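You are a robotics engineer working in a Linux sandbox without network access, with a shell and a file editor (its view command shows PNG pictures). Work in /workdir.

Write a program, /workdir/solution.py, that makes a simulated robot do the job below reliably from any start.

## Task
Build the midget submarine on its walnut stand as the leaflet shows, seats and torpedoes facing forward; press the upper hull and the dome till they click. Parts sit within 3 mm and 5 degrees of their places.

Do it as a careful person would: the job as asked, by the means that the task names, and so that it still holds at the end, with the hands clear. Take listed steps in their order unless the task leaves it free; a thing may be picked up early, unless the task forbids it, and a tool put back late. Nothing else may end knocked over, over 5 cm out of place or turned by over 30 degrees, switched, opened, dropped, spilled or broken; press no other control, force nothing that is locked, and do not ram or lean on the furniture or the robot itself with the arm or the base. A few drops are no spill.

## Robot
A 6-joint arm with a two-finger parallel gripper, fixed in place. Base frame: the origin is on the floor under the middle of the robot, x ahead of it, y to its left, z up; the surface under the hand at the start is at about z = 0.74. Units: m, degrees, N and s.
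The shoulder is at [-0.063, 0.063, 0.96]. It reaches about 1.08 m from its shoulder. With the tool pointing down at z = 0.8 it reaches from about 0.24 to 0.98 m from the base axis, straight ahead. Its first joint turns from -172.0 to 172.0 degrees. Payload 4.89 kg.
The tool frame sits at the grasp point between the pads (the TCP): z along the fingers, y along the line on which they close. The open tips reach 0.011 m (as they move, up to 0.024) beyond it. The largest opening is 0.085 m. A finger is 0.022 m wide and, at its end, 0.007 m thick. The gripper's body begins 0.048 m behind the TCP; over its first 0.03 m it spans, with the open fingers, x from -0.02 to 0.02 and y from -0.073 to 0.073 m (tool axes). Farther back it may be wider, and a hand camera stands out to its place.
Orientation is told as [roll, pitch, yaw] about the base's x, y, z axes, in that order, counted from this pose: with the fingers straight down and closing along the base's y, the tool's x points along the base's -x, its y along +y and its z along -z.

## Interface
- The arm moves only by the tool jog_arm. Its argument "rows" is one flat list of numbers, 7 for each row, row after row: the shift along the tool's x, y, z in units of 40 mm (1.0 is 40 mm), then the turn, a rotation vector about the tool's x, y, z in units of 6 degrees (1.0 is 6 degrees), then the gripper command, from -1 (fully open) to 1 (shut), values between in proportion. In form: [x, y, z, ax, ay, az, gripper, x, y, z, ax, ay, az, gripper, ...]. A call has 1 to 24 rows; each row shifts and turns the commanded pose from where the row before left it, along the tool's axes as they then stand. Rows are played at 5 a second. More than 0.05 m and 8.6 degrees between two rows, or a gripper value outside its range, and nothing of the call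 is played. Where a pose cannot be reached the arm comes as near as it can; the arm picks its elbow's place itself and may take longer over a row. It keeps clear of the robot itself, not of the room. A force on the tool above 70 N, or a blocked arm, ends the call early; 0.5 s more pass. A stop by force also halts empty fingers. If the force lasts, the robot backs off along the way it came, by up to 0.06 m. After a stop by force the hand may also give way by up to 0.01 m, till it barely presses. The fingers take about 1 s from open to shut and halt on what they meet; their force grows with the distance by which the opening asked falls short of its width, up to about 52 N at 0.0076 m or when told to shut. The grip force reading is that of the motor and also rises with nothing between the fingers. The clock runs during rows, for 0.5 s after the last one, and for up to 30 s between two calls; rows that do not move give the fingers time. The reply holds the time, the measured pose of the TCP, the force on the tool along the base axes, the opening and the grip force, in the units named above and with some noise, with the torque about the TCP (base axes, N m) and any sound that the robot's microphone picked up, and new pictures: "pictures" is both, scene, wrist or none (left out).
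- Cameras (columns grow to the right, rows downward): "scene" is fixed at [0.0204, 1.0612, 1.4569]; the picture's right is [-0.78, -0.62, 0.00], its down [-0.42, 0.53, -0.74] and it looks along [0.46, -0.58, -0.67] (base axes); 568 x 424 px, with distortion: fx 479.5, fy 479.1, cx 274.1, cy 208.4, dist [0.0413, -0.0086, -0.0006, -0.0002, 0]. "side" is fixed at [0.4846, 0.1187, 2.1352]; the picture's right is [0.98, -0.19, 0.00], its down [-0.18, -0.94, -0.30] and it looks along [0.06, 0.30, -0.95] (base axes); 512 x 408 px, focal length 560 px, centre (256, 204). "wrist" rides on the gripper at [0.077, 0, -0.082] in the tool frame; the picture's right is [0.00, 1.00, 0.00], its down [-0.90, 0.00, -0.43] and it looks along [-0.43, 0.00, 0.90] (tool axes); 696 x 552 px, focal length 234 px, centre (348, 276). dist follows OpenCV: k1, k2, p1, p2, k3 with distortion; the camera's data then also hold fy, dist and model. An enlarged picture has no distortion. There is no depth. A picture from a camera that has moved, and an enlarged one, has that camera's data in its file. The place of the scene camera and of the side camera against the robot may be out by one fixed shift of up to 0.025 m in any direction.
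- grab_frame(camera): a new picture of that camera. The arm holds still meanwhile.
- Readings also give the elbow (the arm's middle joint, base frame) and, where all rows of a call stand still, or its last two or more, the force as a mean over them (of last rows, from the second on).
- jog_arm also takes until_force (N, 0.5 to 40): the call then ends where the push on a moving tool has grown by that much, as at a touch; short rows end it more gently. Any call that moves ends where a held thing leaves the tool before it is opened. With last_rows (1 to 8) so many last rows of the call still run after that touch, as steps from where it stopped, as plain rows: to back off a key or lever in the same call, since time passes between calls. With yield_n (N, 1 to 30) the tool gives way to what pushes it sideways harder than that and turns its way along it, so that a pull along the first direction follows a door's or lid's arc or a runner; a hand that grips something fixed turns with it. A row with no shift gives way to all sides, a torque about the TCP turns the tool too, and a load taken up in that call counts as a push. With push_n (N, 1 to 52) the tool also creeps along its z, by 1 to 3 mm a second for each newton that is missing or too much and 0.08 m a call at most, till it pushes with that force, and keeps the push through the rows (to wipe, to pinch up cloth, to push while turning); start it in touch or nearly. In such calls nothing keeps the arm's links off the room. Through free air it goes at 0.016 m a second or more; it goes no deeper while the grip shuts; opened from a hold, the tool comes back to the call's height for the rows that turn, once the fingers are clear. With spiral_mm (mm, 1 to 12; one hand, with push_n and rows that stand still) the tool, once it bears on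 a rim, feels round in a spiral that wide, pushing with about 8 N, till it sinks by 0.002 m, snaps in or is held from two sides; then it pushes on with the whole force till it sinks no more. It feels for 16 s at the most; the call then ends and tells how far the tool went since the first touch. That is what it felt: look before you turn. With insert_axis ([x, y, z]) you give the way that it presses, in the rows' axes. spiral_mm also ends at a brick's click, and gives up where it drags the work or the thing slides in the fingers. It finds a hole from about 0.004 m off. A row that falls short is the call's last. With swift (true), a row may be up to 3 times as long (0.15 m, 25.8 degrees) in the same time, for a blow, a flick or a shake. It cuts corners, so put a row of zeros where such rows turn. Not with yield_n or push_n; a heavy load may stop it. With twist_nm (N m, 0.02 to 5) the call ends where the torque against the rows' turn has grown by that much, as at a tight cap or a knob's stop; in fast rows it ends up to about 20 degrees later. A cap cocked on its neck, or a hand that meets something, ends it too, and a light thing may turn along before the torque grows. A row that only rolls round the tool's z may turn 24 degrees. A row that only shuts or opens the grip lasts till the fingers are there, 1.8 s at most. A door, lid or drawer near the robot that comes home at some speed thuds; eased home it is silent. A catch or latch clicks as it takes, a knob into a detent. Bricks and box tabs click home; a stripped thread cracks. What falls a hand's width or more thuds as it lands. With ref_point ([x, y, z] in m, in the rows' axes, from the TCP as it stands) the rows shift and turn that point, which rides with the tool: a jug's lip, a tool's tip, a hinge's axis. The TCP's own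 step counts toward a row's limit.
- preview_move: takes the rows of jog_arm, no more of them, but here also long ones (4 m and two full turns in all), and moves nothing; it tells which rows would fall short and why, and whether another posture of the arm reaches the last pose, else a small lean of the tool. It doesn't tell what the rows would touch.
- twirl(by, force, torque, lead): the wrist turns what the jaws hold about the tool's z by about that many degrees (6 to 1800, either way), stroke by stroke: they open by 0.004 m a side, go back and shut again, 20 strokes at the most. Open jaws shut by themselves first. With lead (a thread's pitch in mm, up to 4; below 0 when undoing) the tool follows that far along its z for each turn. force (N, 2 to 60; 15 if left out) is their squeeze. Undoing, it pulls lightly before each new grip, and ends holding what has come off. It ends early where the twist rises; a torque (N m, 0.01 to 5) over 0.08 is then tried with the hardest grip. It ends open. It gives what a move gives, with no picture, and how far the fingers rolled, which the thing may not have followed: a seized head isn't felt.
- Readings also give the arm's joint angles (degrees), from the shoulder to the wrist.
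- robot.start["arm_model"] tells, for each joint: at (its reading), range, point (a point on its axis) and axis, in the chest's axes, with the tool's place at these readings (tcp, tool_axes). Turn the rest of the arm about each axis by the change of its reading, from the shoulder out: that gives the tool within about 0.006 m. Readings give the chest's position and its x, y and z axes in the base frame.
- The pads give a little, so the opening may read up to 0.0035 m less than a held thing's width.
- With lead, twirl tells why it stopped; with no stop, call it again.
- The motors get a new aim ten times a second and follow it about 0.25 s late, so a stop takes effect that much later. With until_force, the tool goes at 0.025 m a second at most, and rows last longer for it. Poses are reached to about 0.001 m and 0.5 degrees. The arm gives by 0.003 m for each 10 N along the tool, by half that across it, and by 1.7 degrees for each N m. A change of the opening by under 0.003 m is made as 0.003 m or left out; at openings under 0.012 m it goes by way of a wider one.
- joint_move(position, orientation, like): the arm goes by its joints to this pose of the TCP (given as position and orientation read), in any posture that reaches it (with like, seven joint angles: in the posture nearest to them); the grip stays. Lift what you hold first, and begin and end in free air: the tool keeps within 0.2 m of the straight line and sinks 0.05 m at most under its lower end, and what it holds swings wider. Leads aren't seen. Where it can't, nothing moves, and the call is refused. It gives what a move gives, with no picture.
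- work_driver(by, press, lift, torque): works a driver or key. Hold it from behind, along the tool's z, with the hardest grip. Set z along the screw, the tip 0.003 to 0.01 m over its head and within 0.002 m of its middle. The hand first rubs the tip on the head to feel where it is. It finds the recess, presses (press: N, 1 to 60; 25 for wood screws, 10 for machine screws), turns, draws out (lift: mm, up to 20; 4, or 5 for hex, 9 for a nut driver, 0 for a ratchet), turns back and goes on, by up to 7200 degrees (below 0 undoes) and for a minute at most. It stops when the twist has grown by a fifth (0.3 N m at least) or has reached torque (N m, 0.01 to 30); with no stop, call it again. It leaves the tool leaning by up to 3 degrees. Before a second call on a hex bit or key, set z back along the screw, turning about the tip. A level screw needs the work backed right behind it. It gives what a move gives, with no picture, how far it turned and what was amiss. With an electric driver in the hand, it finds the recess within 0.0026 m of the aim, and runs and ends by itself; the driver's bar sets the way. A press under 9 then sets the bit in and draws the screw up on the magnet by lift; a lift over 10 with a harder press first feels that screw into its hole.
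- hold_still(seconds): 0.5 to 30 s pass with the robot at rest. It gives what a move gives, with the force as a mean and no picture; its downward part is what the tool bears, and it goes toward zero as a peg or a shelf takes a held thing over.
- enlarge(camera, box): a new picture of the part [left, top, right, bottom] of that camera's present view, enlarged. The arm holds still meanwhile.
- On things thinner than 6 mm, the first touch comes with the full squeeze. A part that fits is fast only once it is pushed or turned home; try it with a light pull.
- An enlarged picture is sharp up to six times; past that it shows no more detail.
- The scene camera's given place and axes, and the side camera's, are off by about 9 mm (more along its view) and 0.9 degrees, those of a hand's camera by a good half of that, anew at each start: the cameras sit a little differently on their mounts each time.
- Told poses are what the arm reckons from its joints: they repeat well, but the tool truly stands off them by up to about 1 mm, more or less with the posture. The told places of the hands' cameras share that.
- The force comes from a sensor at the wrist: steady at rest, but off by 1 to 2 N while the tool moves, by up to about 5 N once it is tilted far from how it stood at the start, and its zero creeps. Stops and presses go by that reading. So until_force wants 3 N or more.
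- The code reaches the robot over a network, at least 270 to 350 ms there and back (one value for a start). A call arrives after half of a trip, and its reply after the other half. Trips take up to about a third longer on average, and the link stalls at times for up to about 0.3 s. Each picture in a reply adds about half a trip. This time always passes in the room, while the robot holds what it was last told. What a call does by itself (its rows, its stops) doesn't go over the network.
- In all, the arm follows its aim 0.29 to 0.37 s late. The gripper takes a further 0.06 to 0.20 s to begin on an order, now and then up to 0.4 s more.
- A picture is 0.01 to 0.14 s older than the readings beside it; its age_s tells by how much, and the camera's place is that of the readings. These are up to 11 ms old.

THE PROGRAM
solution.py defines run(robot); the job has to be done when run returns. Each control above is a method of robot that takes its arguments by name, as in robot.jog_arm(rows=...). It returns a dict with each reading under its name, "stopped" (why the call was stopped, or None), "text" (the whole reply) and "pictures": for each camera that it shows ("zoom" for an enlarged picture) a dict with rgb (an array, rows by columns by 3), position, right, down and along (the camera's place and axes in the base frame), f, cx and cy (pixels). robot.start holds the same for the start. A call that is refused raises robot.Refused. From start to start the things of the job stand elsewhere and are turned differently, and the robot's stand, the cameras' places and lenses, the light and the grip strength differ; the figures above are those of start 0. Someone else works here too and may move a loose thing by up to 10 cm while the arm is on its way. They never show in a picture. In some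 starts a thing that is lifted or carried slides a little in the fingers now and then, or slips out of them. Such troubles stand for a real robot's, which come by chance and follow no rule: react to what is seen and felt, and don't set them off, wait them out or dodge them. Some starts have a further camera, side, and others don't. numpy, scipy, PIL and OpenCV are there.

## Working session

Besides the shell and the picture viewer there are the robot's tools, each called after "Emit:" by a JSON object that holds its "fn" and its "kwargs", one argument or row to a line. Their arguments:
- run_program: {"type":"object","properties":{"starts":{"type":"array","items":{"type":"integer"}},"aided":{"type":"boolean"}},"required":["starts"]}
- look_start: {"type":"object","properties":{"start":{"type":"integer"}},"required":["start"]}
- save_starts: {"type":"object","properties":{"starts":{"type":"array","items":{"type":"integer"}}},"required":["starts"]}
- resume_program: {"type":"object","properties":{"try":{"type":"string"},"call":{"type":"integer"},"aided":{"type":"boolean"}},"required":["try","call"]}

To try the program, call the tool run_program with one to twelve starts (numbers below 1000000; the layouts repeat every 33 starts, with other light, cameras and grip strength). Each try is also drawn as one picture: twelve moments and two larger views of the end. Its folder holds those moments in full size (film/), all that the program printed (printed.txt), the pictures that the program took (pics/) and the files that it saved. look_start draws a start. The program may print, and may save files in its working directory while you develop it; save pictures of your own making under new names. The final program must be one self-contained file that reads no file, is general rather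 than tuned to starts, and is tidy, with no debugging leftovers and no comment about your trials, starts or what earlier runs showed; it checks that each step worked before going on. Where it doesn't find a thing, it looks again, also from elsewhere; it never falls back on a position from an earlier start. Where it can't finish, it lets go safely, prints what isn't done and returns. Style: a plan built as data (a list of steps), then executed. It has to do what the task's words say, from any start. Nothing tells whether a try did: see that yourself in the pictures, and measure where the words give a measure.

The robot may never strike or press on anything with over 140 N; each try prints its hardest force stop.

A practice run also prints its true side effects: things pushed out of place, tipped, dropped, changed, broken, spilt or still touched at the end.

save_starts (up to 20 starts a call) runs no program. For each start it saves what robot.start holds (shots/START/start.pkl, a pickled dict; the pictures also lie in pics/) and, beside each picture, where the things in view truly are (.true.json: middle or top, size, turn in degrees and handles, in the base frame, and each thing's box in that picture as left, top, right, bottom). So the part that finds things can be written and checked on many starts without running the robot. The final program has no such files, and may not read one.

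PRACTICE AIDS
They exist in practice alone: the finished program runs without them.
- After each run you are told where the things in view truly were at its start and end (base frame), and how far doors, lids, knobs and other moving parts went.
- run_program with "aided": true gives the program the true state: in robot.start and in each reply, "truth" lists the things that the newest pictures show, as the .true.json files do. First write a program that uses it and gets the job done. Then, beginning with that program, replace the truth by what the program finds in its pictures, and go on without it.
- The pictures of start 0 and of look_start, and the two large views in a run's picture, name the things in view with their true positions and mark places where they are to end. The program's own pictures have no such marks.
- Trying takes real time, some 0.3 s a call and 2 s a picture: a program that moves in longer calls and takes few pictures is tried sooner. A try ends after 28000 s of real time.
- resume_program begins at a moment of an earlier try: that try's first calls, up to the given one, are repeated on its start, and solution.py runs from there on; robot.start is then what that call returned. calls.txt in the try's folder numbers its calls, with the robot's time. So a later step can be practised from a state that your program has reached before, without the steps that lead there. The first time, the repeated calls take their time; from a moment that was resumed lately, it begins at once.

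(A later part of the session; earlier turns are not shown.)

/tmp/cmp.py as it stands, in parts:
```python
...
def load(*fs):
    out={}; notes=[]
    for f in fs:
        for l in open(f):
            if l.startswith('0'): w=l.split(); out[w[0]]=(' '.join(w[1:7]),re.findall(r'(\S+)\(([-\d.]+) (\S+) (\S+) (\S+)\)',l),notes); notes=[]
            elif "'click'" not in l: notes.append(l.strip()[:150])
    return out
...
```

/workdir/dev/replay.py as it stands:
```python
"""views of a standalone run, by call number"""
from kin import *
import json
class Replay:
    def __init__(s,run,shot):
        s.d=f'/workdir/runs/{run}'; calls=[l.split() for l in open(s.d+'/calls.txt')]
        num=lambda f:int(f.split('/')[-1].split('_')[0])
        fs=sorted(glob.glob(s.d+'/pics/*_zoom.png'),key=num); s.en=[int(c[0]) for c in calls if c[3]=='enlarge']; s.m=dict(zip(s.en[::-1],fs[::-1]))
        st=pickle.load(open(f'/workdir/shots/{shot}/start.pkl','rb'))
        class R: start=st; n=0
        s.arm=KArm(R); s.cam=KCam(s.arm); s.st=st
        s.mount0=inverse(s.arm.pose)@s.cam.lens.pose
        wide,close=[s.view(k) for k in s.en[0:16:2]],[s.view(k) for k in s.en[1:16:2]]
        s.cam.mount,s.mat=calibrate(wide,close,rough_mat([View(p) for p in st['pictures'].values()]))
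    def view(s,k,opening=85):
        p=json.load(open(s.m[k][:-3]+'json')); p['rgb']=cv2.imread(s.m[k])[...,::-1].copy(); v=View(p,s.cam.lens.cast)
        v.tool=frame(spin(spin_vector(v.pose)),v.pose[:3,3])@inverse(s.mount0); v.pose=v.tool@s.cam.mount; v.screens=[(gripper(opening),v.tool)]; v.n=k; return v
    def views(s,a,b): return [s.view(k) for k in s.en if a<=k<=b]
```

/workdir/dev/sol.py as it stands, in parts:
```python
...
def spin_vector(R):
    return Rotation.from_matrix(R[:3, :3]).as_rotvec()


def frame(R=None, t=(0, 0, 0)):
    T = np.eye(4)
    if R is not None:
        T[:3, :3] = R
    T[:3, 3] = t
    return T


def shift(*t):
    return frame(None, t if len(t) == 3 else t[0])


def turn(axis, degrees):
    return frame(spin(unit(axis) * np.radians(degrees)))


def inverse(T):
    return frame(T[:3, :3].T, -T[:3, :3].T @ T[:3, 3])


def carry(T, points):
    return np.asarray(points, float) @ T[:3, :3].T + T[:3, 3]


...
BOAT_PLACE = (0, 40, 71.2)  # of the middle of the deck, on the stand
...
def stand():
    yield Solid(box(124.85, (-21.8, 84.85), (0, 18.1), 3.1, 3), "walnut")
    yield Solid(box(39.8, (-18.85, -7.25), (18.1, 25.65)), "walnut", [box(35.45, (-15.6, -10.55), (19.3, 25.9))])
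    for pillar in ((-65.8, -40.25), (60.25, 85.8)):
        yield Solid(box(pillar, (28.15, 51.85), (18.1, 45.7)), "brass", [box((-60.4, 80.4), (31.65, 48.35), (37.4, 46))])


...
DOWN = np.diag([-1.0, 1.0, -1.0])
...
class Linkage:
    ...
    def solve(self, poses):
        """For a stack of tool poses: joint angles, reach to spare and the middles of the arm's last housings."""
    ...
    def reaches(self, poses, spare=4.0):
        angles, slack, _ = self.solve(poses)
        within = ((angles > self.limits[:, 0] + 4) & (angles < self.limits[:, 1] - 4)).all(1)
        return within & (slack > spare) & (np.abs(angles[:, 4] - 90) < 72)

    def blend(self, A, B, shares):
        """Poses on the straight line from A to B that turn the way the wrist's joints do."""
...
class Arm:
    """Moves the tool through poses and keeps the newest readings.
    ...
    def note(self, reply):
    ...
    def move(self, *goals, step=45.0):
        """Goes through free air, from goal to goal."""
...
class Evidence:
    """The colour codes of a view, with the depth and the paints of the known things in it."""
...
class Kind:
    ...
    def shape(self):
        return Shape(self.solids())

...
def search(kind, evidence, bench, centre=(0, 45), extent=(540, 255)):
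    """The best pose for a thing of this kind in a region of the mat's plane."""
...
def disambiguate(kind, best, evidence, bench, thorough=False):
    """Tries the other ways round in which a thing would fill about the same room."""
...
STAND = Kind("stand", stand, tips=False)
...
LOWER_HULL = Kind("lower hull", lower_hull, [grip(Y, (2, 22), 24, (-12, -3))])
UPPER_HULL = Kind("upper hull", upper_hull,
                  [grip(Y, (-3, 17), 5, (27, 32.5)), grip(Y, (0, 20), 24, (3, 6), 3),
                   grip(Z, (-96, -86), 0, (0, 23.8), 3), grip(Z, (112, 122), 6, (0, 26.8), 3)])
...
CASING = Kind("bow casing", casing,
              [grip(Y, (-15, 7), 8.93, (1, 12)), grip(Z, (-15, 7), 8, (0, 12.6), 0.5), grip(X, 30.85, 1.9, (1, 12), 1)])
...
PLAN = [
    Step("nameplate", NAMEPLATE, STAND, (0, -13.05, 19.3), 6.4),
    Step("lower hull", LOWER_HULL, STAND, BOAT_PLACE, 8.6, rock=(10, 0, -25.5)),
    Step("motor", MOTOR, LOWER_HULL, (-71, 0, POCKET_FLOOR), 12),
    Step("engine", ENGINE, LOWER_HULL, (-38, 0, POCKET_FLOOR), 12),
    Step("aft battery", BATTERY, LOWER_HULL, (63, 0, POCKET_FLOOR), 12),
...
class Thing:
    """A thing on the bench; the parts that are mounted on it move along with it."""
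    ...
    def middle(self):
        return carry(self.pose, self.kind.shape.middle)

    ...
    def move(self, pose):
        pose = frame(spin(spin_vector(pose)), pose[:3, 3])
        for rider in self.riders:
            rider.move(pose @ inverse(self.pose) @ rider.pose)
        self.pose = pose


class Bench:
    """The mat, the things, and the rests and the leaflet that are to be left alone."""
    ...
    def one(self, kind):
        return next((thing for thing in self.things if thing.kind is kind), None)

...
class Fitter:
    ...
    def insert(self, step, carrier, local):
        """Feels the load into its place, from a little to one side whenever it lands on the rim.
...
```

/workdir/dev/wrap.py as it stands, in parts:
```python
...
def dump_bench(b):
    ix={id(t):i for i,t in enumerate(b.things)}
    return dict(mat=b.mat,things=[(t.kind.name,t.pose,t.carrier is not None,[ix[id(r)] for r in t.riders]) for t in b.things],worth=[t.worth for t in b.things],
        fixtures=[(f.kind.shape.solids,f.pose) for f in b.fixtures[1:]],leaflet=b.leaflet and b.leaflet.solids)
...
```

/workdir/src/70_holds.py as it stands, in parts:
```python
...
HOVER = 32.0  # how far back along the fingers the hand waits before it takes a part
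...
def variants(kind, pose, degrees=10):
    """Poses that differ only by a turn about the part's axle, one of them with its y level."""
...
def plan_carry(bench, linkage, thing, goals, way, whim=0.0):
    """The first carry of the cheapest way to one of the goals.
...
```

```bash
cd /workdir; cat src/30_arm.py src/75_pilot.py; wc -l runs/047_start7013/calls.txt; head -3 runs/047_start7013/calls.txt
```

```text
# ---------------------------------------------------------------- the arm

DOWN = np.diag([-1.0, 1.0, -1.0])
FULL_OPENING = 85.0
ROWS_PER_CALL = 24
GIVE = 0.3  # millimetres by which the arm gives for each newton


class Trouble(Exception):
    """Something that keeps the present step from going on as planned."""


class Linkage:
    """The arm's geometry in the posture that it starts in."""

    def __init__(self, start):
        model = start["arm_model"]
        joints = [k for k, axis in enumerate(model["axis"]) if any(axis)]
        axis = np.array(model["axis"])[joints]
        *point, tcp = 1000 * (np.r_[np.array(model["point"])[joints], [model["tcp"]]] + start["chest position"])
        self.limits = np.array(model["range"])[joints]
        self.shoulder = point[0]
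        self.side = (point[4] - point[0]) @ axis[1]
        self.upper, self.fore = (np.linalg.norm(np.cross(point[k + 1] - point[k], axis[1])) for k in (1, 2))
        self.wrist = (point[4] - point[5]) @ axis[4]
        self.hand = (tcp - point[4]) @ axis[5]

    def solve(self, poses):
        """For a stack of tool poses: joint angles, reach to spare and the middles of the arm's last housings."""
        x, y, z, tcp = np.moveaxis(poses[:, :3], 2, 0)
        hub = tcp - self.hand * z
        flat = (hub - self.shoulder)[:, :2]
        radius = np.maximum(np.linalg.norm(flat, axis=1), self.side + 1)
        base = np.arctan2(flat[:, 1], flat[:, 0]) - np.arcsin(self.side / radius)
        ahead = np.c_[np.cos(base), np.sin(base), 0 * base]
        left = np.cross(Z, ahead)
        back = unit(np.cross(left, z))
        knee = hub + self.wrist * back
        out, up = np.sum((knee - self.shoulder) * ahead, 1), knee[:, 2] - self.shoulder[2]
        stretch = np.hypot(out, up)
        cosine = (stretch ** 2 - self.upper ** 2 - self.fore ** 2) / (2 * self.upper * self.fore)
        elbow = np.arccos(np.clip(cosine, -1, 1))
        lift = np.arctan2(out, up) - np.arctan2(self.fore * np.sin(elbow), self.upper + self.fore * np.cos(elbow))
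        slant = np.arctan2(-np.sum(back * ahead, 1), -back[:, 2])
        angles = np.degrees(np.c_[base, lift, elbow, lift + elbow + np.pi / 2 - slant,
                                  np.arccos(np.clip(np.sum(z * left, 1), -1, 1)),
                                  np.arctan2(-np.sum(back * y, 1), np.sum(back * x, 1))])
        heel = knee - 0.95 * self.side * left
        forearm = ahead * np.sin(lift + elbow)[:, None] + Z * np.cos(lift + elbow)[:, None]
        housings = np.stack([hub, knee, heel, heel - 110 * forearm, heel - 220 * forearm], 1)
        return angles, self.upper + self.fore - stretch, housings

    def reaches(self, poses, spare=4.0):
        angles, slack, _ = self.solve(poses)
        within = ((angles > self.limits[:, 0] + 4) & (angles < self.limits[:, 1] - 4)).all(1)
        return within & (slack > spare) & (np.abs(angles[:, 4] - 90) < 72)

    def blend(self, A, B, shares):
        """Poses on the straight line from A to B that turn the way the wrist's joints do."""
        a, b = self.solve(np.array([A, B]))[0]
        poses = []
        for share in shares:
            base, lift, elbow, bend, yaw, roll = a + (b - a) * share
            pose = (turn(Z, base) @ turn(Y, lift + elbow - bend) @ turn(X, 90 - yaw)
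                    @ frame(DOWN) @ turn(Z, roll))
            pose[:3, 3] = A[:3, 3] + (B[:3, 3] - A[:3, 3]) * share
            poses.append(pose)
        return poses


class Arm:
    """Moves the tool through poses and keeps the newest readings.

    Rows shift the commanded pose, which the tool reaches only to about a millimetre; the aim is the
    running estimate of that pose.
    """

    def __init__(self, robot):
        self.robot, self.linkage, self.clicks = robot, Linkage(robot.start), 0
        self.note(robot.start)
        self.asked, self.aim, self.steady = self.opening, self.pose, 0
        self.load = self.hold = None

    @property
    def load_pose(self):
        return self.pose @ inverse(self.hold)

    def note(self, reply):
        R = Rotation.from_euler("xyz", reply["orientation"], degrees=True).as_matrix() @ DOWN
        self.pose = frame(R, 1000 * np.array(reply["position"]))
        self.opening = 1000 * reply["opening"]
        self.force = np.array(reply["wrist_force"])
        self.clicks += any(sound in str(reply.get("heard")) for sound in ("snap", "click"))
        self.reply = reply
        return reply

    def line(self, A, B, step=45.0, degrees=7.6):
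        """The poses after A on the way to B, a row apart."""
        a, b = self.linkage.solve(np.array([A, B]))[0]
        count = max(1, int(np.ceil(max(apart(A, B)[0] / step, np.abs(b - a)[4:].max() / degrees))))
        while True:
            poses = self.linkage.blend(A, B, np.arange(1, count + 1) / count)
            if max(apart(P, Q)[1] for P, Q in zip([A] + poses, poses)) <= degrees:
                return poses
            count += 1

    def play(self, poses, rest=0, **options):
        """Sends poses as rows, each told from the one before; returns why it was stopped, if it was."""
        poses = [self.aim, *poses]
        poses += poses[-1:] * rest
        grip = float(np.clip(1 - 2 * self.asked / FULL_OPENING, -1, 1))
        steps = [inverse(A) @ B for A, B in zip(poses, poses[1:])]
        rows = [[*step[:3, 3] / 40, *np.degrees(spin_vector(step)) / 6, grip] for step in steps]
        for first in range(0, len(rows), ROWS_PER_CALL):
            chunk = np.ravel(rows[first:first + ROWS_PER_CALL]).tolist()
            try:
                stopped = self.note(self.robot.jog_arm(rows=chunk, **options))["stopped"]
            except self.robot.Refused as refusal:
                self.aim = self.pose
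                raise Trouble(f"the move was refused: {refusal}") from None
            if stopped:
                break
        if stopped or np.any(np.greater(apart(poses[-1], self.pose), (2, 1))):
            self.aim, self.steady = self.pose, 0
        else:
            self.steady = 0 if apart(poses[0], poses[-1])[0] > 60 else min(self.steady + 1, 4)
            self.aim = between(poses[-1], self.pose, 1 / (self.steady + 1))
        if self.load and (self.opening < self.asked + 1.5 or "left the tool" in (stopped or "")):
            self.load = None
            raise Trouble("it slipped out of the fingers")
        return stopped

    def move(self, *goals, step=45.0):
        """Goes through free air, from goal to goal."""
        poses = [self.aim]
        for goal in goals:
            if np.any(np.greater(apart(poses[-1], goal), 0.02)):
                poses += self.line(poses[-1], goal, step) + [goal]
        stopped = self.play(poses[1:] or goals[-1:])
        if stopped or np.any(np.greater(apart(self.pose, goals[-1]), (8, 3))):
            raise Trouble(stopped or "the arm fell short of its aim")

    def settle(self, goal, way, points, tolerance):
        """Comes at a pose anew till some points of the tool's frame are that close to their lines along the way."""
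        for attempt in range(10):
            errors = np.cross(carry(self.pose, points) - carry(goal, points), way)
            if np.linalg.norm(errors, axis=1).max() < tolerance * (1 + attempt / 8):
                break
            aside = shift(3.5 * unit(np.cross(way, RANDOM.normal(size=3))) - 4 * way)
            askew = turn(RANDOM.normal(size=3), 1.2 * (np.ptp(points, axis=0).max() > 80))
            if stopped := self.play([*self.line(self.aim, aside @ goal @ askew, 12), goal], rest=2):
                raise Trouble(stopped)

    def feel(self, goal, force, step):
        """Goes slowly towards a pose; tells whether it met something on the way."""
        return bool(self.play(self.line(self.aim, goal, step), rest=1, until_force=force))

    def press(self, way, force, free, reach):
        """Pushes with up to a force over the free reading and within a reach, till it clicks, and eases off.

        Returns the pose at the hardest push.
        """
        def felt():
            return (free - self.force) @ way

        start, clicks = self.pose, self.clicks
        for _ in range(12):
            if felt() > force - 1.5 or self.clicks > clicks or (self.pose - start)[:3, 3] @ way > reach:
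                break
            self.play(self.line(self.aim, shift(way * np.clip(GIVE * (force - felt()), 1.2, 3)) @ self.aim, 1.5), rest=2)
        deepest = self.pose
        for _ in range(6):
            if felt() < 3:
                break
            self.play(self.line(self.aim, shift(-way * max(GIVE * felt(), 1.2)) @ self.aim, 3), rest=2)
        return deepest

    def set_opening(self, opening):
        self.asked = float(np.clip(opening, 0, FULL_OPENING))
        self.play([], rest=2)


# ---------------------------------------------------------------- moving about the bench

AIR = 22.0
LEAST_CRUISE = 50.0


@lru_cache(maxsize=None)
def hand_skin(opening):
    return gripper(opening).skin(14.0)


class Pilot:
    """Finds ways through the air for the hand and for the load that it holds."""

    def __init__(self, arm, bench):
        self.arm, self.bench = arm, bench

    def opening(self):
        return round(max(self.arm.opening, self.arm.asked) / 2) * 2

    def points(self, poses, opening=None):
        arm, points = self.arm, hand_skin(opening or self.opening())
        if arm.load:
            points = np.r_[points, carry(inverse(arm.hold), arm.load.kind.coarse_skin)]
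        return points @ poses[:, :3, :3].transpose(0, 2, 1) + poses[:, None, :3, 3]

    def gaps(self, poses, limit=AIR, opening=None):
        """For each pose of the tool, the least room round the hand, the load and the arm."""
        points, housings = self.points(poses, opening), self.arm.linkage.solve(poses)[2]
        spikes = (self.bench.spikes(points[..., 2].min() - limit) - poses[:, None, :3, 3]) @ poses[:, :3, :3]
        pokes = gripper(opening or self.opening()).clearance(spikes.reshape(-1, 3), limit).reshape(spikes.shape[:2])
        return np.min([self.bench.clearance(points, limit).min(1), pokes.min(1, initial=limit),
                       self.bench.clearance(housings, limit + 52).min(1) - 52], axis=0)

    def raised(self, pose, level):
        """The pose lifted till nothing hangs below a level, and drawn in till the arm reaches it."""
        pose = shift(0, 0, max(level - self.points(pose[None])[..., 2].min(), 0)) @ pose
        inward = -unit(pose[:3, 3] * (1, 1, 0))
        options = np.array([shift(inward * distance) @ pose for distance in range(0, 400, 4)])
        return options[self.arm.linkage.reaches(options, 2).argmax()]

    def path_gaps(self, *goals, step=12):
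        """The room along a path; there is none where the arm does not reach."""
        poses = np.array([goals[0]] + [pose for A, B in zip(goals, goals[1:]) for pose in self.arm.line(A, B, step)])
        here = np.linalg.norm((poses - self.arm.pose)[:, :3, 3], axis=1) < 20
        return np.where(self.arm.linkage.reaches(poses, 0.5) | here, self.gaps(poses), -99)

    def way_out(self, pose):
        """A pose near this one from which the hand can rise freely: another one only under an overhang."""
        def tightness(out):
            gaps = self.path_gaps(pose, out, self.raised(out, self.bench.mat[2, 3] + 130), step=7)
            return gaps.min() < room - 1.5, np.sum(np.maximum(8 - gaps, 0) ** 2) + apart(pose, out)[0] / 8

        room = min(self.gaps(pose[None])[0], 8)
        if not tightness(pose)[0]:
            return pose
        sides = [-pose[:3, 2]] + [carry(turn(Z, yaw), X) for yaw in range(0, 360, 45)]
        return min([pose] + [shift(side * distance) @ pose for distance in (20, 45, 80) for side in sides], key=tightness)

    def ascent(self, pose, level):
        """Poses on the way from this one up to a level: straight up, as far as the arm's reach allows."""
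        top = self.raised(pose, level)
        if np.allclose(top[:2], pose[:2]):
            return [pose, top]
        return [pose] + [self.raised(pose, height) for height in np.linspace(level - (top - pose)[2, 3], level, 6)[1:]]

    def travel(self, goal):
        """Goes up, across and down again, no higher than need be; failing that, by a detour nearer the base."""
        start, paths = self.arm.pose, []
        leave, enter = self.way_out(start), self.way_out(goal)
        room = np.minimum(self.gaps(np.array([start, goal])), 8) - 3
        for detour, level in itertools.product((0, 120), self.bench.mat[2, 3] + np.arange(LEAST_CRUISE, 420, 25)):
            up, down = self.ascent(leave, level), self.ascent(enter, level)[::-1]
            across = [shift(-detour * unit(pose[:3, 3] * (1, 1, 0))) @ pose for pose in (up[-1], down[0]) if detour]
            margin = self.path_gaps(up[-1], *across, down[0]).min() - AIR + 1
            if margin > -10:
                margin = min(margin / 3, self.path_gaps(start, *up).min() - room[0], self.path_gaps(*down, goal).min() - room[1])
            paths.append((margin - detour / 100, up + across + down))
            if margin >= 0:
                break
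        margin, path = max(paths, key=lambda path: path[0])
        if margin < -3:
            raise Trouble("there is no clear way there")
        self.arm.move(*path, goal)

    def open_hand(self):
        """Opens the empty hand wide, after raising it to where there is room for that."""
        arm = self.arm
        if not arm.load and arm.asked < FULL_OPENING:
            poses = np.array([self.raised(arm.pose, self.bench.mat[2, 3] + height) for height in range(0, 300, 20)])
            room = np.min([self.gaps(poses, 15, opening) for opening in (50, 84)], axis=0)
            if apart(pose := poses[room.argmax()], arm.pose)[0] > 1:
                self.travel(pose)
            arm.asked = FULL_OPENING
1176 runs/047_start7013/calls.txt
1 3.2 s jog_arm
2 3.6 s enlarge
3 4.2 s enlarge
```

View /workdir/runs/047_start7013/film.png

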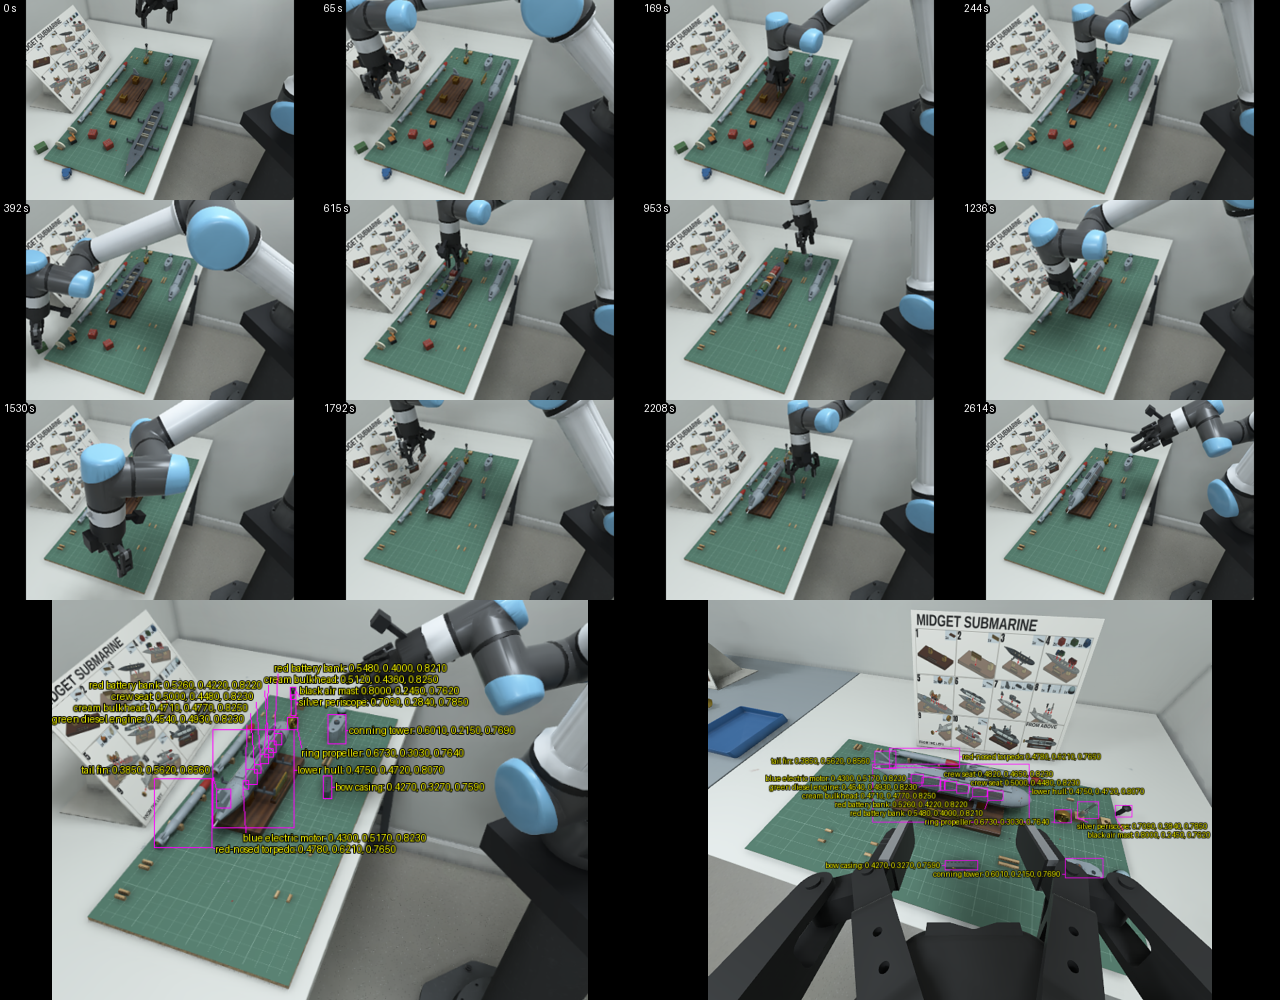

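```bash
cd /workdir; awk '{printf "%s:%s:%s ", $1,$2,substr($4,1,1)} END{print ""}' runs/047_start7013/calls.txt | tr ' ' '\n' | sed -n '480,700p' | tr '\n' ' '; echo; cat dev/x_dome.py | head -40; sed -n 1,58p dev/wrap.py; sed -n 1,60p src/70_holds.py | head -5; grep -n "reaches(" src/*.py | cut -c1-170
```

```text
480:1120.6:e 481:1123.8:j 482:1124.2:e 483:1124.8:e 484:1158.7:j 485:1159.1:e 486:1163.4:j 487:1163.8:e 488:1168.1:j 489:1168.5:e 490:1173.4:j 491:1173.8:e 492:1178.0:j 493:1178.3:e 494:1184.5:j 495:1185.0:e 496:1189.2:j 497:1189.6:e 498:1195.7:j 499:1198.1:j 500:1198.5:e 501:1202.0:j 502:1202.4:e 503:1207.3:j 504:1207.7:e 505:1211.2:j 506:1211.7:e 507:1216.1:j 508:1221.2:j 509:1221.6:e 510:1224.3:j 511:1226.3:j 512:1228.1:j 513:1234.4:j 514:1235.5:j 515:1235.8:e 516:1236.8:e 517:1238.7:j 518:1240.5:j 519:1243.6:j 520:1245.2:j 521:1247.2:j 522:1249.9:j 523:1250.3:e 524:1255.1:j 525:1255.5:e 526:1260.5:j 527:1260.9:e 528:1265.1:j 529:1265.5:e 530:1271.5:j 531:1274.0:j 532:1274.4:e 533:1278.4:j 534:1278.8:e 535:1288.1:j 536:1293.9:j 537:1296.5:j 538:1296.9:e 539:1299.7:j 540:1301.7:j 541:1304.3:j 542:1307.7:j 543:1308.0:e 544:1312.0:j 545:1313.7:j 546:1315.9:j 547:1319.9:j 548:1320.2:e 549:1324.8:j 550:1325.2:e 551:1331.3:j 552:1334.5:j 553:1334.9:e 554:1338.9:j 555:1339.2:e 556:1347.8:j 557:1353.7:j 558:1358.3:j 559:1363.9:j 560:1364.2:e 561:1369.2:j 562:1369.6:e 563:1374.2:j 564:1374.5:e 565:1380.5:j 566:1381.7:j 567:1382.0:e 568:1382.6:e 569:1385.0:j 570:1385.3:e 571:1385.9:e 572:1388.2:j 573:1388.6:e 574:1389.1:e 575:1391.5:j 576:1391.9:e 577:1392.4:e 578:1394.8:j 579:1395.1:e 580:1395.7:e 581:1399.1:j 582:1399.5:e 583:1400.0:e 584:1402.4:j 585:1402.8:e 586:1403.4:e 587:1405.9:j 588:1406.3:e 589:1406.8:e 590:1409.2:j 591:1409.6:e 592:1410.2:e 593:1413.4:j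 594:1413.8:e 595:1414.3:e 596:1424.0:j 597:1424.3:e 598:1429.3:j 599:1429.7:e 600:1435.7:j 601:1437.6:j 602:1438.0:e 603:1440.2:j 604:1440.6:e 605:1445.1:j 606:1445.5:e 607:1451.4:j 608:1453.6:j 609:1454.0:e 610:1457.5:j 611:1457.9:e 612:1463.8:j 613:1464.1:e 614:1468.9:j 615:1469.3:e 616:1474.1:j 617:1474.5:e 618:1478.0:j 619:1478.4:e 620:1486.5:j 621:1492.3:j 622:1496.3:j 623:1502.0:j 624:1502.4:e 625:1507.3:j 626:1507.7:e 627:1512.2:j 628:1512.6:e 629:1516.4:j 630:1516.7:e 631:1517.3:e 632:1519.7:j 633:1520.0:e 634:1520.6:e 635:1523.0:j 636:1523.4:e 637:1524.0:e 638:1526.4:j 639:1526.7:e 640:1527.3:e 641:1529.7:j 642:1530.0:e 643:1530.6:e 644:1533.2:j 645:1533.5:e 646:1534.1:e 647:1536.4:j 648:1536.8:e 649:1537.4:e 650:1539.8:j 651:1540.1:e 652:1540.7:e 653:1543.1:j 654:1543.4:e 655:1544.0:e 656:1546.5:j 657:1546.9:e 658:1547.5:e 659:1555.0:j 660:1555.4:e 661:1559.8:j 662:1560.2:e 663:1564.5:j 664:1564.9:e 665:1567.2:j 666:1567.5:e 667:1571.9:j 668:1572.3:e 669:1576.6:j 670:1577.0:e 671:1580.0:j 672:1580.4:e 673:1585.2:j 674:1585.5:e 675:1589.7:j 676:1590.1:e 677:1594.9:j 678:1595.2:e 679:1600.0:j 680:1600.3:e 681:1608.6:j 682:1612.8:j 683:1618.4:j 684:1618.7:e 685:1623.7:j 686:1624.1:e 687:1628.6:j 688:1629.0:e 689:1635.1:j 690:1637.1:j 691:1637.5:e 692:1638.0:e 693:1640.4:j 694:1640.8:e 695:1641.3:e 696:1643.7:j 697:1644.0:e 698:1644.6:e 699:1647.0:j 700:1647.4:e 
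import sys; sys.path.insert(0,'/workdir/dev')
from sol import *
np.set_printoptions(suppress=True,precision=1,linewidth=200)
def run(robot):
    arm=Arm(robot); arm.asked=21.8-8
    def show(tag):
        r=robot.grab_frame(camera='scene'); t=r['truth']; t=t if isinstance(t,list) else t.get('things',t)
        print(tag,arm.pose[:3,3],arm.force,arm.clicks,'op %.1f'%arm.opening,[(x['name'][-6:],x['centre'][2],x.get('tilt'),x['yaw']) for x in t if any(k in x['name'] for k in ('peris','mast','tower','dome'))])
    show('start'); free=arm.force; seat=shift(0,0,905.6-arm.pose[2,3])@arm.aim
    arm.feel(shift(0,0,2.6)@seat,3.8,1.5); show('feel')
    arm.set_opening(28); show('open')
    arm.move(shift(0,0,70)@arm.aim,step=8); arm.set_opening(0)
    top=shift(0,0,20.85-0.9+tip_depth(0)-tip_depth(21.8))@seat
    arm.move(shift(0,0,12)@top); free=arm.force
    arm.feel(shift(0,0,-8)@top,5,1.5); show('touch'); arm.press(-Z,56,free,8); show('pressed')
    arm.move(shift(0,0,32)@arm.aim,step=8); show('up')
"""dev wrapper: logging proxy, checkpoints"""
import resource,sys,pickle,time,os,traceback; sys.path.insert(0,'/workdir/dev')
import sol
from sol import *
np.set_printoptions(suppress=True,precision=2,linewidth=200)
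KINDS={k.name:k for k in INVENTORY}
class Proxy:
    def __init__(s,robot,start=None,n=0):
        s.r=robot; s.start=start or robot.start; s.n=n; s.Refused=robot.Refused; s.verbose=False
    def __getattr__(s,name):
        f=getattr(s.r,name)
        def g(**k):
            rep=f(**k); s.n+=1
            if rep.get('stopped') or s.verbose and name!='enlarge' or 'click' in rep['text'] or 'thud' in rep['text']:
                print('   #%d %s t=%.1f'%(s.n,name,rep['time_s']),{a:b for a,b in k.items() if a!='rows'},len(k.get('rows',[]))//7,np.array(rep['position'])*1000,rep['orientation'],'F',rep['wrist_force'],'M',rep['moment'],'op',rep['opening'],rep['finger_force'],'|',rep['stopped'],[l for l in rep['text'].split('\n') if 'click' in l or 'thud' in l],[k for k in rep if k not in s.start and k not in ('text','stopped','mean force')] if 'click' in rep['text'] else '')
            odd=[l for l in rep['text'].split('\n') if l.split(':')[0] not in USUAL and not l.startswith(('stopped','joints allow'))]
            if odd and name=='jog_arm': print('   #%d ODD'%s.n,odd,[k for k in rep if k not in s.start and k not in USUAL])
            return rep
        return g
USUAL={'time_s','position','orientation','wrist_force','mean force','moment','opening','finger_force','joint angles','elbow','chest position','chest axes','',"joints allow a turn about the tool's z of"}
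SHOTS=[]
_shoot=Camera.shoot
def shoot(self,*a,**k):
    v=_shoot(self,*a,**k); v.n=self.arm.robot.n
    with open('shots.pkl','ab') as f: pickle.dump(dict(n=v.n,f=v.f,centre=v.centre,tool=v.tool,opening=self.arm.opening,load=self.arm.load and (self.arm.load.kind.name,self.arm.load_pose),mount=self.mount,cast=v.cast),f)
    return v
Camera.shoot=shoot
def dump_bench(b):
    ix={id(t):i for i,t in enumerate(b.things)}
    return dict(mat=b.mat,things=[(t.kind.name,t.pose,t.carrier is not None,[ix[id(r)] for r in t.riders]) for t in b.things],worth=[t.worth for t in b.things],
        fixtures=[(f.kind.shape.solids,f.pose) for f in b.fixtures[1:]],leaflet=b.leaflet and b.leaflet.solids)
def load_bench(d):
    b=Bench(d['mat']); b.things=[Thing(KINDS[n],p) for n,p,_,_ in d['things']]
    for t,(_,_,m,r) in zip(b.things,d['things']): t.riders=[b.things[i] for i in r]; [setattr(q,'carrier',t) for q in t.riders]
    for t,w in zip(b.things,d.get('worth',[])): t.worth=w
    for so,p in d['fixtures']: b.add_fixture(Shape(so),p)
    b.leaflet=d['leaflet'] and Shape(d['leaflet'])
    return b
def checkpoint(robot,cam,bench,extra=None,tag=''):
    if not os.path.exists('start.pkl'): pickle.dump(robot.start,open('start.pkl','wb'))
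    pickle.dump(dict(n=robot.n,mount=cam.mount,bench=dump_bench(bench),asked=cam.arm.asked,extra=extra),open('ck%d.pkl'%robot.n,'wb'))
    print('== checkpoint',robot.n,tag,'t=%.0f cpu=%.0f mem=%d'%(cam.arm.reply['time_s'],time.process_time(),resource.getrusage(0).ru_maxrss/1024))
def restore(robot,run,n):
    d=pickle.load(open(f'/workdir/runs/{run}/ck{n}.pkl','rb'))
    px=Proxy(robot,pickle.load(open(f'/workdir/runs/{run}/start.pkl','rb')),n)
    arm=Arm(px); arm.note(robot.start); arm.aim=arm.pose; arm.asked=d['asked']; cam=Camera(arm); cam.mount=d['mount']
    return px,arm,cam,load_bench(d['bench']),d['extra']
def rel(ref,T):
    D=inverse(ref)@T; return 't%s r%s'%(D[:3,3].round(2),np.degrees(spin_vector(D)).round(2))
def show_bench(b):
    for t in b.things: print('  ',t.kind.name,carry(inverse(b.mat),t.middle).round(1),'tilt %.1f'%angle(t.pose[:3,2],Z),'base',t.middle.round(1))
    print('   rests',[carry(inverse(b.mat),f.middle).round().tolist() for f in b.fixtures[1:]])
def logged(cls,name,fn):
    f=getattr(cls,name); inner=getattr(sol,fn)
    def g(self,*a,**k):
        def fit2(shape,guess,views,*b,**c):
            r=inner(shape,guess,views,*b,**c); kn=next((k.name for k in INVENTORY if k.shape is shape),'whole'); print('    %s %s #%s: %s sup %.2f len %d'%(name,kn,views[-1].n,rel(guess,r.pose),r.support,r.length))
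            with open('fits.pkl','ab') as fh: pickle.dump(dict(name=name,kind=kn,guess=guess,pose=r.pose,views=[v.n for v in views],bench=[(t.kind.name,t.pose) for t in self.bench.things]),fh)


# ---------------------------------------------------------------- choosing how to hold a part

FRONT_CELL, FRONT_CORNER = 0.5, np.array([-70.0, 0.0])
src/30_arm.py:55:    def reaches(self, poses, spare=4.0):
src/70_holds.py:110:    possible = (linkage.reaches(deepest, 2) & linkage.reaches(along_z(tools, holds.least[h] - jaws.retreat), 2)
src/70_holds.py:111:                & linkage.reaches(shift(-30 * way) @ deepest, 2))
src/75_pilot.py:42:        return options[self.arm.linkage.reaches(options, 2).argmax()]
src/75_pilot.py:48:        return np.where(self.arm.linkage.reaches(poses, 0.5) | here, self.gaps(poses), -99)
src/80_scout.py:31:                if arm.linkage.reaches(pose[None])[0]:
src/80_scout.py:51:        poses = poses[self.arm.linkage.reaches(poses, 8)]
src/85_hands.py:64:        return distances[np.argmax(np.minimum(self.pilot.gaps(poses, 8), 7.5) + 99 * self.arm.linkage.reaches(poses, 2))]
src/85_hands.py:125:        tool = tools[np.argmax(room + 99 * arm.linkage.reaches(over @ tools) - np.abs(joints[1:] - joints[0]).max(1) / 400)]
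src/85_hands.py:190:        arm.move(backs[np.argmax(np.r_[arm.linkage.reaches(backs[:-1], 2), True])], step=8)
```

Emit:
{"fn": "save_starts", "kwargs": {
  "starts": [7013,7011,7012,7015]
}}

```text
shots/7013: start.pkl, pics/000_scene.true.json, pics/000_wrist.true.json, pics/000_side.true.json
shots/7011: start.pkl, pics/000_scene.true.json, pics/000_wrist.true.json, pics/000_side.true.json
shots/7012: start.pkl, pics/000_scene.true.json, pics/000_wrist.true.json, pics/000_side.true.json
shots/7015: start.pkl, pics/000_scene.true.json, pics/000_wrist.true.json, pics/000_side.true.json
```

```bash
cd /workdir/dev; sed -n 60,261p ../src/70_holds.py; cat > t36.py <<'E'
from replay import *
r=Replay('047_start7013',7013); L=r.arm.linkage
print('limits',L.limits.tolist(),'shoulder',L.shoulder,L.side,L.upper,L.fore,L.wrist,L.hand)
print('mat',r.mat[:3,3])
V=r.views(548,555)
bench=Bench(r.mat); stand=Thing(STAND,shift(475,472,r.mat[2,3])@turn(Z,-45)); stand.pose=stand.pose@shift(-BOAT_PLACE[0]-LOWER_HULL.shape.middle[0],-BOAT_PLACE[1],0); bench.things=[stand]
for st in PLAN[:12]:
    c=bench.one(st.carrier); t=Thing(st.kind,c.pose@shift(st.place)); t.carrier=c; c.riders.append(t); bench.things.append(t)
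ev=[Evidence(v,r.mat,bench.things) for v in V]
f=search(CASING,ev,bench,carry(inverse(r.mat),np.array([427,327,759.]))[:2],(30,30)); f=disambiguate(CASING,f,ev,bench,True); print(f.pose,f.worth,f.support)
part=Thing(CASING,f.pose); bench.things.append(part); place=bench.one(UPPER_HULL).pose@shift(PLAN[12].place)
goals=np.array([g for tw in CASING.twins for g in variants(CASING,place@tw,2.5)])
out=[]
for whim in (0,1,3,8):
    p=plan_carry(bench,L,part,goals,-Z,whim); T=p.source@p.hold; H=T@shift(0,0,-HOVER); a,sl,hs=L.solve(np.array([T,H])); out.append(T)
    print(whim,p.final,round(p.cost,1),'tcp',T[:3,3],'z',T[:3,2],'angles',a[1],'hub r %.0f z %.0f knee r %.0f z %.0f heel r %.0f'%(np.hypot(*hs[1,0,:2]),hs[1,0,2],np.hypot(*hs[1,1,:2]),hs[1,1,2],np.hypot(*hs[1,2,:2])))
pickle.dump((out,dump_bench(bench)),open('/tmp/t36.pkl','wb'))
E
OMP_NUM_THREADS=1 python t36.py
```

```text
        centre, tip = np.mean([patch.mean(0) for patch in patches], 0), tip_depth(width)
        corner_cost = 0.3 if kind.axle is None else 2.0
        wider = kind.fine_skin[np.abs((kind.fine_skin - centre) @ axis) > width / 2 + 0.7]
        for degrees, flip, aside in itertools.product(range(0, 360, 15), (0, 180), asides):
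            tool = shift(centre) @ swing(Y, axis) @ turn(Y, degrees) @ turn(Z, flip) @ shift(aside, 0, 0)
            depths = [local[np.abs(local[:, 0]) < 10.5, 2] for local in (carry(inverse(tool), patch) for patch in patches)]
            if all(map(len, depths)):
                corner, first, last = np.max([np.percentile(some, (0, 10, 100)) for some in depths], 0)
                least = min(corner + CORNER_BITE, first + FAIR_BITE) - tip
                most = min(np.clip(last + 1, first + 7, first + 18) - tip,
                           advance(tool[None], wider, hand_front(round(width), 0))[0] - 0.6,
                           advance(tool[None], kind.fine_skin, hand_front(min(round(width + 2.5), 85), 0))[0] - 0.6)
                if most >= least:
                    rows.append((tool, width, least, first + FAIR_BITE - tip, most, cost + abs(aside) / CORNER * corner_cost))
    return Holds(*map(np.array, zip(*rows)))


@lru_cache(maxsize=None)
def holds_of(kind):
    return holds_by(kind, kind.grips)


def pinches(thing):
    """Makeshift grips on whatever stands out farthest to two sides of a part as it lies."""
    skin = thing.kind.fine_skin
    x, y, _ = thing.pose[:3, np.ptp(skin, axis=0).argmax()]
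    for yaw in np.degrees(np.arctan2(y, x)) + np.arange(0, 180, 15):
        axis = carry(turn(Z, yaw), X) @ thing.pose[:3, :3]
        along = skin @ axis - ((skin @ axis).max() + (skin @ axis).min()) / 2
        patches = [(skin - np.outer(along, axis))[side * along > along.max() - 1] for side in SIDES]
        if along.max() < FULL_OPENING / 2 - 3:
            yield Grip(axis, 2 * along.max(), patches, 2 + 3 * cdist(*patches).min() / along.max())


Rating = namedtuple("Rating", "cost depth opening")


def rate_holds(bench, linkage, thing, holds, poses, jaws, way=-Z):
    """For each pose of a part and each hold: the cost, the depth and the opening of the free hand.

    The part comes or leaves along the way.
    """
    tools = poses[:, None] @ holds.frames
    rating = Rating(*np.full((3, *tools.shape[:2]), np.inf))
    tilt = np.degrees(np.arccos(np.clip(-tools[..., 2, 2], -1, 1)))
    i, h = np.nonzero(tilt < 80)
    tools, tilt = tools[i, h], tilt[i, h]
    deepest = along_z(tools, holds.most[h])
    _, slack, housings = linkage.solve(deepest)
    housings = np.concatenate([housings, housings[:, :3] - HOVER * tools[:, None, :3, 2]], 1)
    possible = (linkage.reaches(deepest, 2) & linkage.reaches(along_z(tools, holds.least[h] - jaws.retreat), 2)
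                & linkage.reaches(shift(-30 * way) @ deepest, 2))
    possible[possible] = bench.clearance(housings[possible], 80, thing).min(1, initial=80) > 72
    camera_ahead = np.maximum(tools[:, :2, 0] @ way[:2], 0)
    camera_under = np.maximum(-tools[:, 2, 0] - 0.77, 0)
    base = (holds.cost[h] + (tilt / 32) ** 2 + (tilt / 62) ** 8 + np.exp(-np.maximum(slack, 0) / 8)
            + 1.5 * camera_ahead + 60 * camera_under)
    over_ground = -0.3 if thing.kind.thin else 0.7
    points = bench.obstacles(carry(poses[0], thing.kind.shape.middle), thing)
    for width in np.unique(holds.width):
        rows = np.flatnonzero(possible & (holds.width[h] == width))
        shut = np.minimum.reduce([advance(shift(-back * way) @ tools[rows], points, hand_front(round(width), 1))
                                  for back in (0, 10)] + [holds.most[h[rows]]])
        roomy = advance(tools[rows], points, hand_front(min(round(width + 4), FULL_OPENING), SIDE_ROOM)) + SIDE_ROOM
        for gap, extra in jaws.gaps if len(rows) else ():
            opening = min(round(width + 2 * gap), FULL_OPENING)
            depth = np.minimum(shut, advance(tools[rows], points, hand_front(opening, 1)))
            corners = np.r_[gripper(opening).corners, gripper(round(width)).corners]
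            placed = corners @ tools[rows, :3, :3].transpose(0, 2, 1) + deepest[rows, None, :3, 3]
            above = placed[..., 2] - ground_level(bench.mat, placed) - np.where(corners[:, 2] < -45, 6, over_ground)
            depth = np.minimum(depth, holds.most[h[rows]] - above.min(1) / tools[rows, 2, 2])
            spare = depth - holds.fair[h[rows]]
            cramped = np.clip((depth - roomy) / 60, 0, 0.17)
            cost = base[rows] + extra + cramped + (np.maximum(5 - spare, 0) / 4) ** 2 + 5 * (spare < 0)
            cost[depth < holds.least[h[rows]]] = np.inf
            better = cost < rating.cost[i[rows], h[rows]]
            for column, values in zip(rating, (cost, depth, np.full(len(rows), opening))):
                column[i[rows[better]], h[rows[better]]] = values[better]
    return rating


# What the free jaws need: a choice of (room on each side of the part, cost), and a run back along the fingers.
Jaws = namedtuple("Jaws", "gaps retreat")
PICK = Jaws(((5, 0), (2.5, 0.5), (1.3, 2)), 30)
PICK_ANEW = Jaws(PICK.gaps[:2], 30)
RELEASE = Jaws(((3, 0), (1.8, 0.3)), 12)
BERTH = box((-200, 180), (-25, 105), 0)
LEANS = [carry(turn(axis, degrees), -Z) for axis in (X, Y, -X, -Y) for degrees in (15, 30, 45, 60, 90)]

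# One carry of a part: where it is taken to be, the hold with its width and the bite that it can spare, where
# it goes (None for any free spot), and the openings before and after.
Carry = namedtuple("Carry", "source hold width spare goal opening release final cost")


def variants(kind, pose, degrees=10):
    """Poses that differ only by a turn about the part's axle, one of them with its y level."""
    if kind.axle is None:
        return [pose]
    R, across = pose[:3, :3], np.cross(kind.axle, Y)
    if abs(R[2] @ kind.axle) < 0.99:
        pose = pose @ turn(kind.axle, np.degrees(np.arctan2(-R[2] @ Y, R[2] @ across)))
    return [pose @ turn(kind.axle, roll) for roll in np.arange(0, 360, degrees)]


def steady_downs(kind):
    """The sides on which a part may be set down. A thin plate gives little hold lying flat, so it may be stood on its foot."""
    return [down for down, margin in sorted(kind.footings, key=lambda footing: -footing[1])[:6] if margin > 14] + [-Z] * kind.thin


def lay_bys(bench, thing, downs):
    """For a few free spots on the mat, the poses in which a part would lie there with these sides down."""
    kind, pitch = thing.kind, 4.0
    cells = mat_cells(bench.mat, pitch)

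    def cell_of(points):
        index = (carry(inverse(bench.mat), points)[..., :2] + MAT[:2]) / pitch
        return tuple(np.clip(index[..., k], 0, cells.shape[1 - k] - 1).astype(int) for k in (1, 0))

    free = np.pad(np.ones(np.subtract(cells.shape[:2], 2), np.uint8), 1)
    taken = [other.points for other in bench.others() if other is not thing or kind.small]
    for points in taken + [carry(stand.pose, BERTH) for stand in bench.things if stand.kind is STAND]:
        cv2.fillConvexPoly(free, cv2.convexHull(np.int32(cell_of(points)[::-1]).T), 0)
    room = pitch * cv2.distanceTransform(free, cv2.DIST_L2, 5)
    worth = np.minimum(room, 70) - np.abs(np.linalg.norm(cells[..., :2], axis=2) - 700) / 12
    found = []
    while len(found) < 3 and worth.max() > -np.inf:
        spot = cells[np.unravel_index(worth.argmax(), worth.shape)]
        worth[np.linalg.norm(cells - spot, axis=2) < 110] = -np.inf
        poses = [shift(spot + Z * ((kind.outermost - kind.shape.middle) @ down).max()) @ turn(Z, yaw)
                 @ swing(down, -Z) @ shift(-kind.shape.middle) for down in downs for yaw in range(0, 360, 15)]
        if poses := [pose for pose in poses if room[cell_of(carry(pose, kind.coarse_skin))].min() > 8]:
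            found.append(np.array(poses))
    return found


def misgivings(bench, tools, whim):
    """Added costs of taking a part with the tool in these poses.

    Poses like those that have missed cost more, and the whim adds chance, so that what has failed is
    not chosen again and again.
    """
    cost = whim * np.sin(2 * np.sum(tools[..., :3, 1:3] * RANDOM.normal(size=(3, 2)), (-2, -1))) ** 2
    for miss in bench.misses:
        unlike = 2 - np.abs(tools[..., :3, 1] @ miss[:3, 1]) - tools[..., :3, 2] @ miss[:3, 2]
        cost += 2 * np.exp(-unlike / 0.08) * (np.linalg.norm(tools[..., :3, 3] - miss[:3, 3], axis=-1) < 40)
    return cost


def plan_carry(bench, linkage, thing, goals, way, whim=0.0):
    """The first carry of the cheapest way to one of the goals.

    Where the hand cannot turn the part far enough in one go, it is laid down and taken anew; where
    that is hard too, it is set down aslant so that it rights itself.
    """
    def rate(poses, *how):
        return rate_holds(bench, linkage, thing, holds, poses, *how)

    def cheapest(option):
        return (take.cost.min(0) + option[0].min(0)).min()

    kind, holds = thing.kind, holds_of(thing.kind)
    sources = np.array(variants(kind, thing.pose))
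    take, put = rate(sources, PICK), rate(goals, RELEASE, way)
    take.cost[:] += misgivings(bench, sources[:, None] @ holds.frames, whim)
    if take.cost.min() == np.inf:
        return plan_rescue(bench, linkage, thing, whim)
    options = [(put.cost, put, goals, True)]
    if cheapest(options[0]) > REGRASP_COST + 1:
        stages = [(rate(poses, PICK_ANEW), poses) for poses in lay_bys(bench, thing, steady_downs(kind))]
        onward = put.cost.min(0)
        for _ in range(3):
            costs = [rating.cost + REGRASP_COST + (rating.cost + onward).min(1, keepdims=True) for rating, _ in stages]
            onward = np.min([onward] + [cost.min(0) for cost in costs], axis=0)
        options += [(cost, *stage, False) for cost, stage in zip(costs, stages)]
    if min(map(cheapest, options)) > HARD:
        margin = max([0] + [margin for down, margin in kind.footings if down[2] < -0.99])
        leans = [down for down in LEANS if (kind.outermost @ down).max() - kind.balance @ down < 40]
        for poses in lay_bys(bench, thing, leans):
            rating, lean = rate(poses, PICK_ANEW), np.degrees(np.arccos(poses[:, 2, 2:3]))
            options.append((rating.cost + REGRASP_COST + lean / 7 + 30 * (lean > margin - 8), rating, poses, False))
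    cost, put, goals, final = min(options, key=cheapest)
    turned = np.arccos(np.clip((np.einsum("aij,bij->ab", sources[:, :3, :3], goals[:, :3, :3]) - 1) / 2, -1, 1))
    facing = (sources[:, None] @ holds.frames)[..., :3, 0] @ bench.mat[:3, 1]
    total = (take.cost + 0.15 * facing)[:, None] + cost + 0.1 * turned[..., None]
    s, g, h = np.unravel_index(total.argmin(), total.shape)
    if total[s, g, h] == np.inf:
        return plan_rescue(bench, linkage, thing, whim)
    depth = min(take.depth[s, h], put.depth[g, h])
    return Carry(sources[s], along_z(holds.frames[h], depth), holds.width[h], depth - holds.fair[h], goals[g],
                 take.opening[s, h], put.opening[g, h], final, total[s, g, h])


def plan_rescue(bench, linkage, thing, whim):
    """A carry that just draws a part out of a tight spot, by any grip at all."""
    holds = holds_by(thing.kind, [*thing.kind.grips, *pinches(thing)], CORNER * np.arange(-2, 3))
    take = rate_holds(bench, linkage, thing, holds, thing.pose[None], PICK, np.zeros(3))
    cost = take.cost[0] + misgivings(bench, thing.pose @ holds.frames, whim)
    if cost[h := cost.argmin()] == np.inf:
        raise Trouble("there is no way to hold it")
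    depth = take.depth[0, h]
    return Carry(thing.pose, along_z(holds.frames[h], depth), holds.width[h], depth - holds.fair[h], None,
                 take.opening[0, h], None, False, cost[h])
limits [[-170.0, 170.0], [-95.0, 112.0], [2.0, 164.0], [-66.0, 273.0], [-170.0, 170.0], [-175.0, 175.0]] shoulder [ 60.1  -0.1 960.1] 134.01288000000002 425.01541737672335 391.9730402994491 99.98239999999998 242.07744000000014
mat [450.08 436.81 750.7 ]
[[  0.87   0.01  -0.5  430.32]
 [ -0.5    0.    -0.87 332.56]
 [ -0.     1.     0.01 759.53]
 [  0.     0.     0.     1.  ]] 0.7247940469296824 0.6912545600200882
0 True 8.7 tcp [421.68 317.33 776.79] z [ 0.43  0.75 -0.51] angles [ -5.3   56.94 154.55 246.65  38.18 132.07] hub r 325 z 915 knee r 253 z 858 heel r 212
1 True 9.4 tcp [421.68 317.33 776.79] z [ 0.43  0.75 -0.51] angles [ -5.3   56.94 154.55 246.65  38.18 132.07] hub r 325 z 915 knee r 253 z 858 heel r 212
3 True 11.4 tcp [421.68 317.33 776.79] z [ 0.43  0.75 -0.51] angles [ -5.3   56.94 154.55 246.65  38.18 132.07] hub r 325 z 915 knee r 253 z 858 heel r 212
8 True 9.6 tcp [421.68 317.33 776.79] z [ 0.43  0.75 -0.51] angles [ -5.3   56.94 154.55 246.65  38.18 132.07] hub r 325 z 915 knee r 253 z 858 heel r 212
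```

```bash
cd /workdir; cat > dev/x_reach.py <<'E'
import sys,pickle; sys.path.insert(0,'/workdir/dev')
from sol import *
np.set_printoptions(suppress=True,precision=1,linewidth=200)
def run(robot):
    st=pickle.load(open('/workdir/shots/7013/start.pkl','rb'))
    class P:
        start=st; Refused=robot.Refused
        def __getattr__(s,n): return getattr(robot,n)
    arm=Arm(P()); arm.note(robot.start); arm.aim=arm.pose; L=arm.linkage
    arm.move(shift(420,330,1000)@turn(Z,0)@frame(DOWN))
    def preview(T):
        poses=[arm.pose]+L.blend(arm.pose,T,np.r_[np.linspace(.1,.6,6),np.linspace(.6,1,19)[1:]])
        steps=[inverse(A)@B for A,B in zip(poses,poses[1:])]
        rows=[[*s[:3,3]/40,*np.degrees(spin_vector(s))/6,-1] for s in steps]
        return poses[1:],robot.preview_move(rows=np.ravel(rows).tolist())
    T=pickle.load(open('/tmp/t36.pkl','rb'))[0][0]
    for G in (T@shift(0,0,-HOVER),shift(0,0,120)@T@shift(0,0,-HOVER)):
        ps,r=preview(G); print(r['text']); print([k for k in r])
    rng=np.random.default_rng(1); out=[]
    while len(out)<350:
        az=np.radians(rng.uniform(5,85)); rad=rng.uniform(380,650)
        G=shift(rad*np.cos(az),rad*np.sin(az),rng.uniform(760,1050))@turn(Z,rng.uniform(0,360))@turn(Y,rng.uniform(10,78))@turn(Z,rng.uniform(0,360))@frame(DOWN)
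        a,sl,hs=L.solve(G[None])
        if not L.reaches(G[None])[0] or np.hypot(*hs[0,2,:2])>330: continue
        try: ps,r=preview(G)
        except robot.Refused as e: print('refused',e); continue
        out.append((np.array(ps),r['text']))
    pickle.dump(out,open('probe.pkl','wb'))
E
cp dev/x_reach.py solution.py
```

```text
(no output)
```

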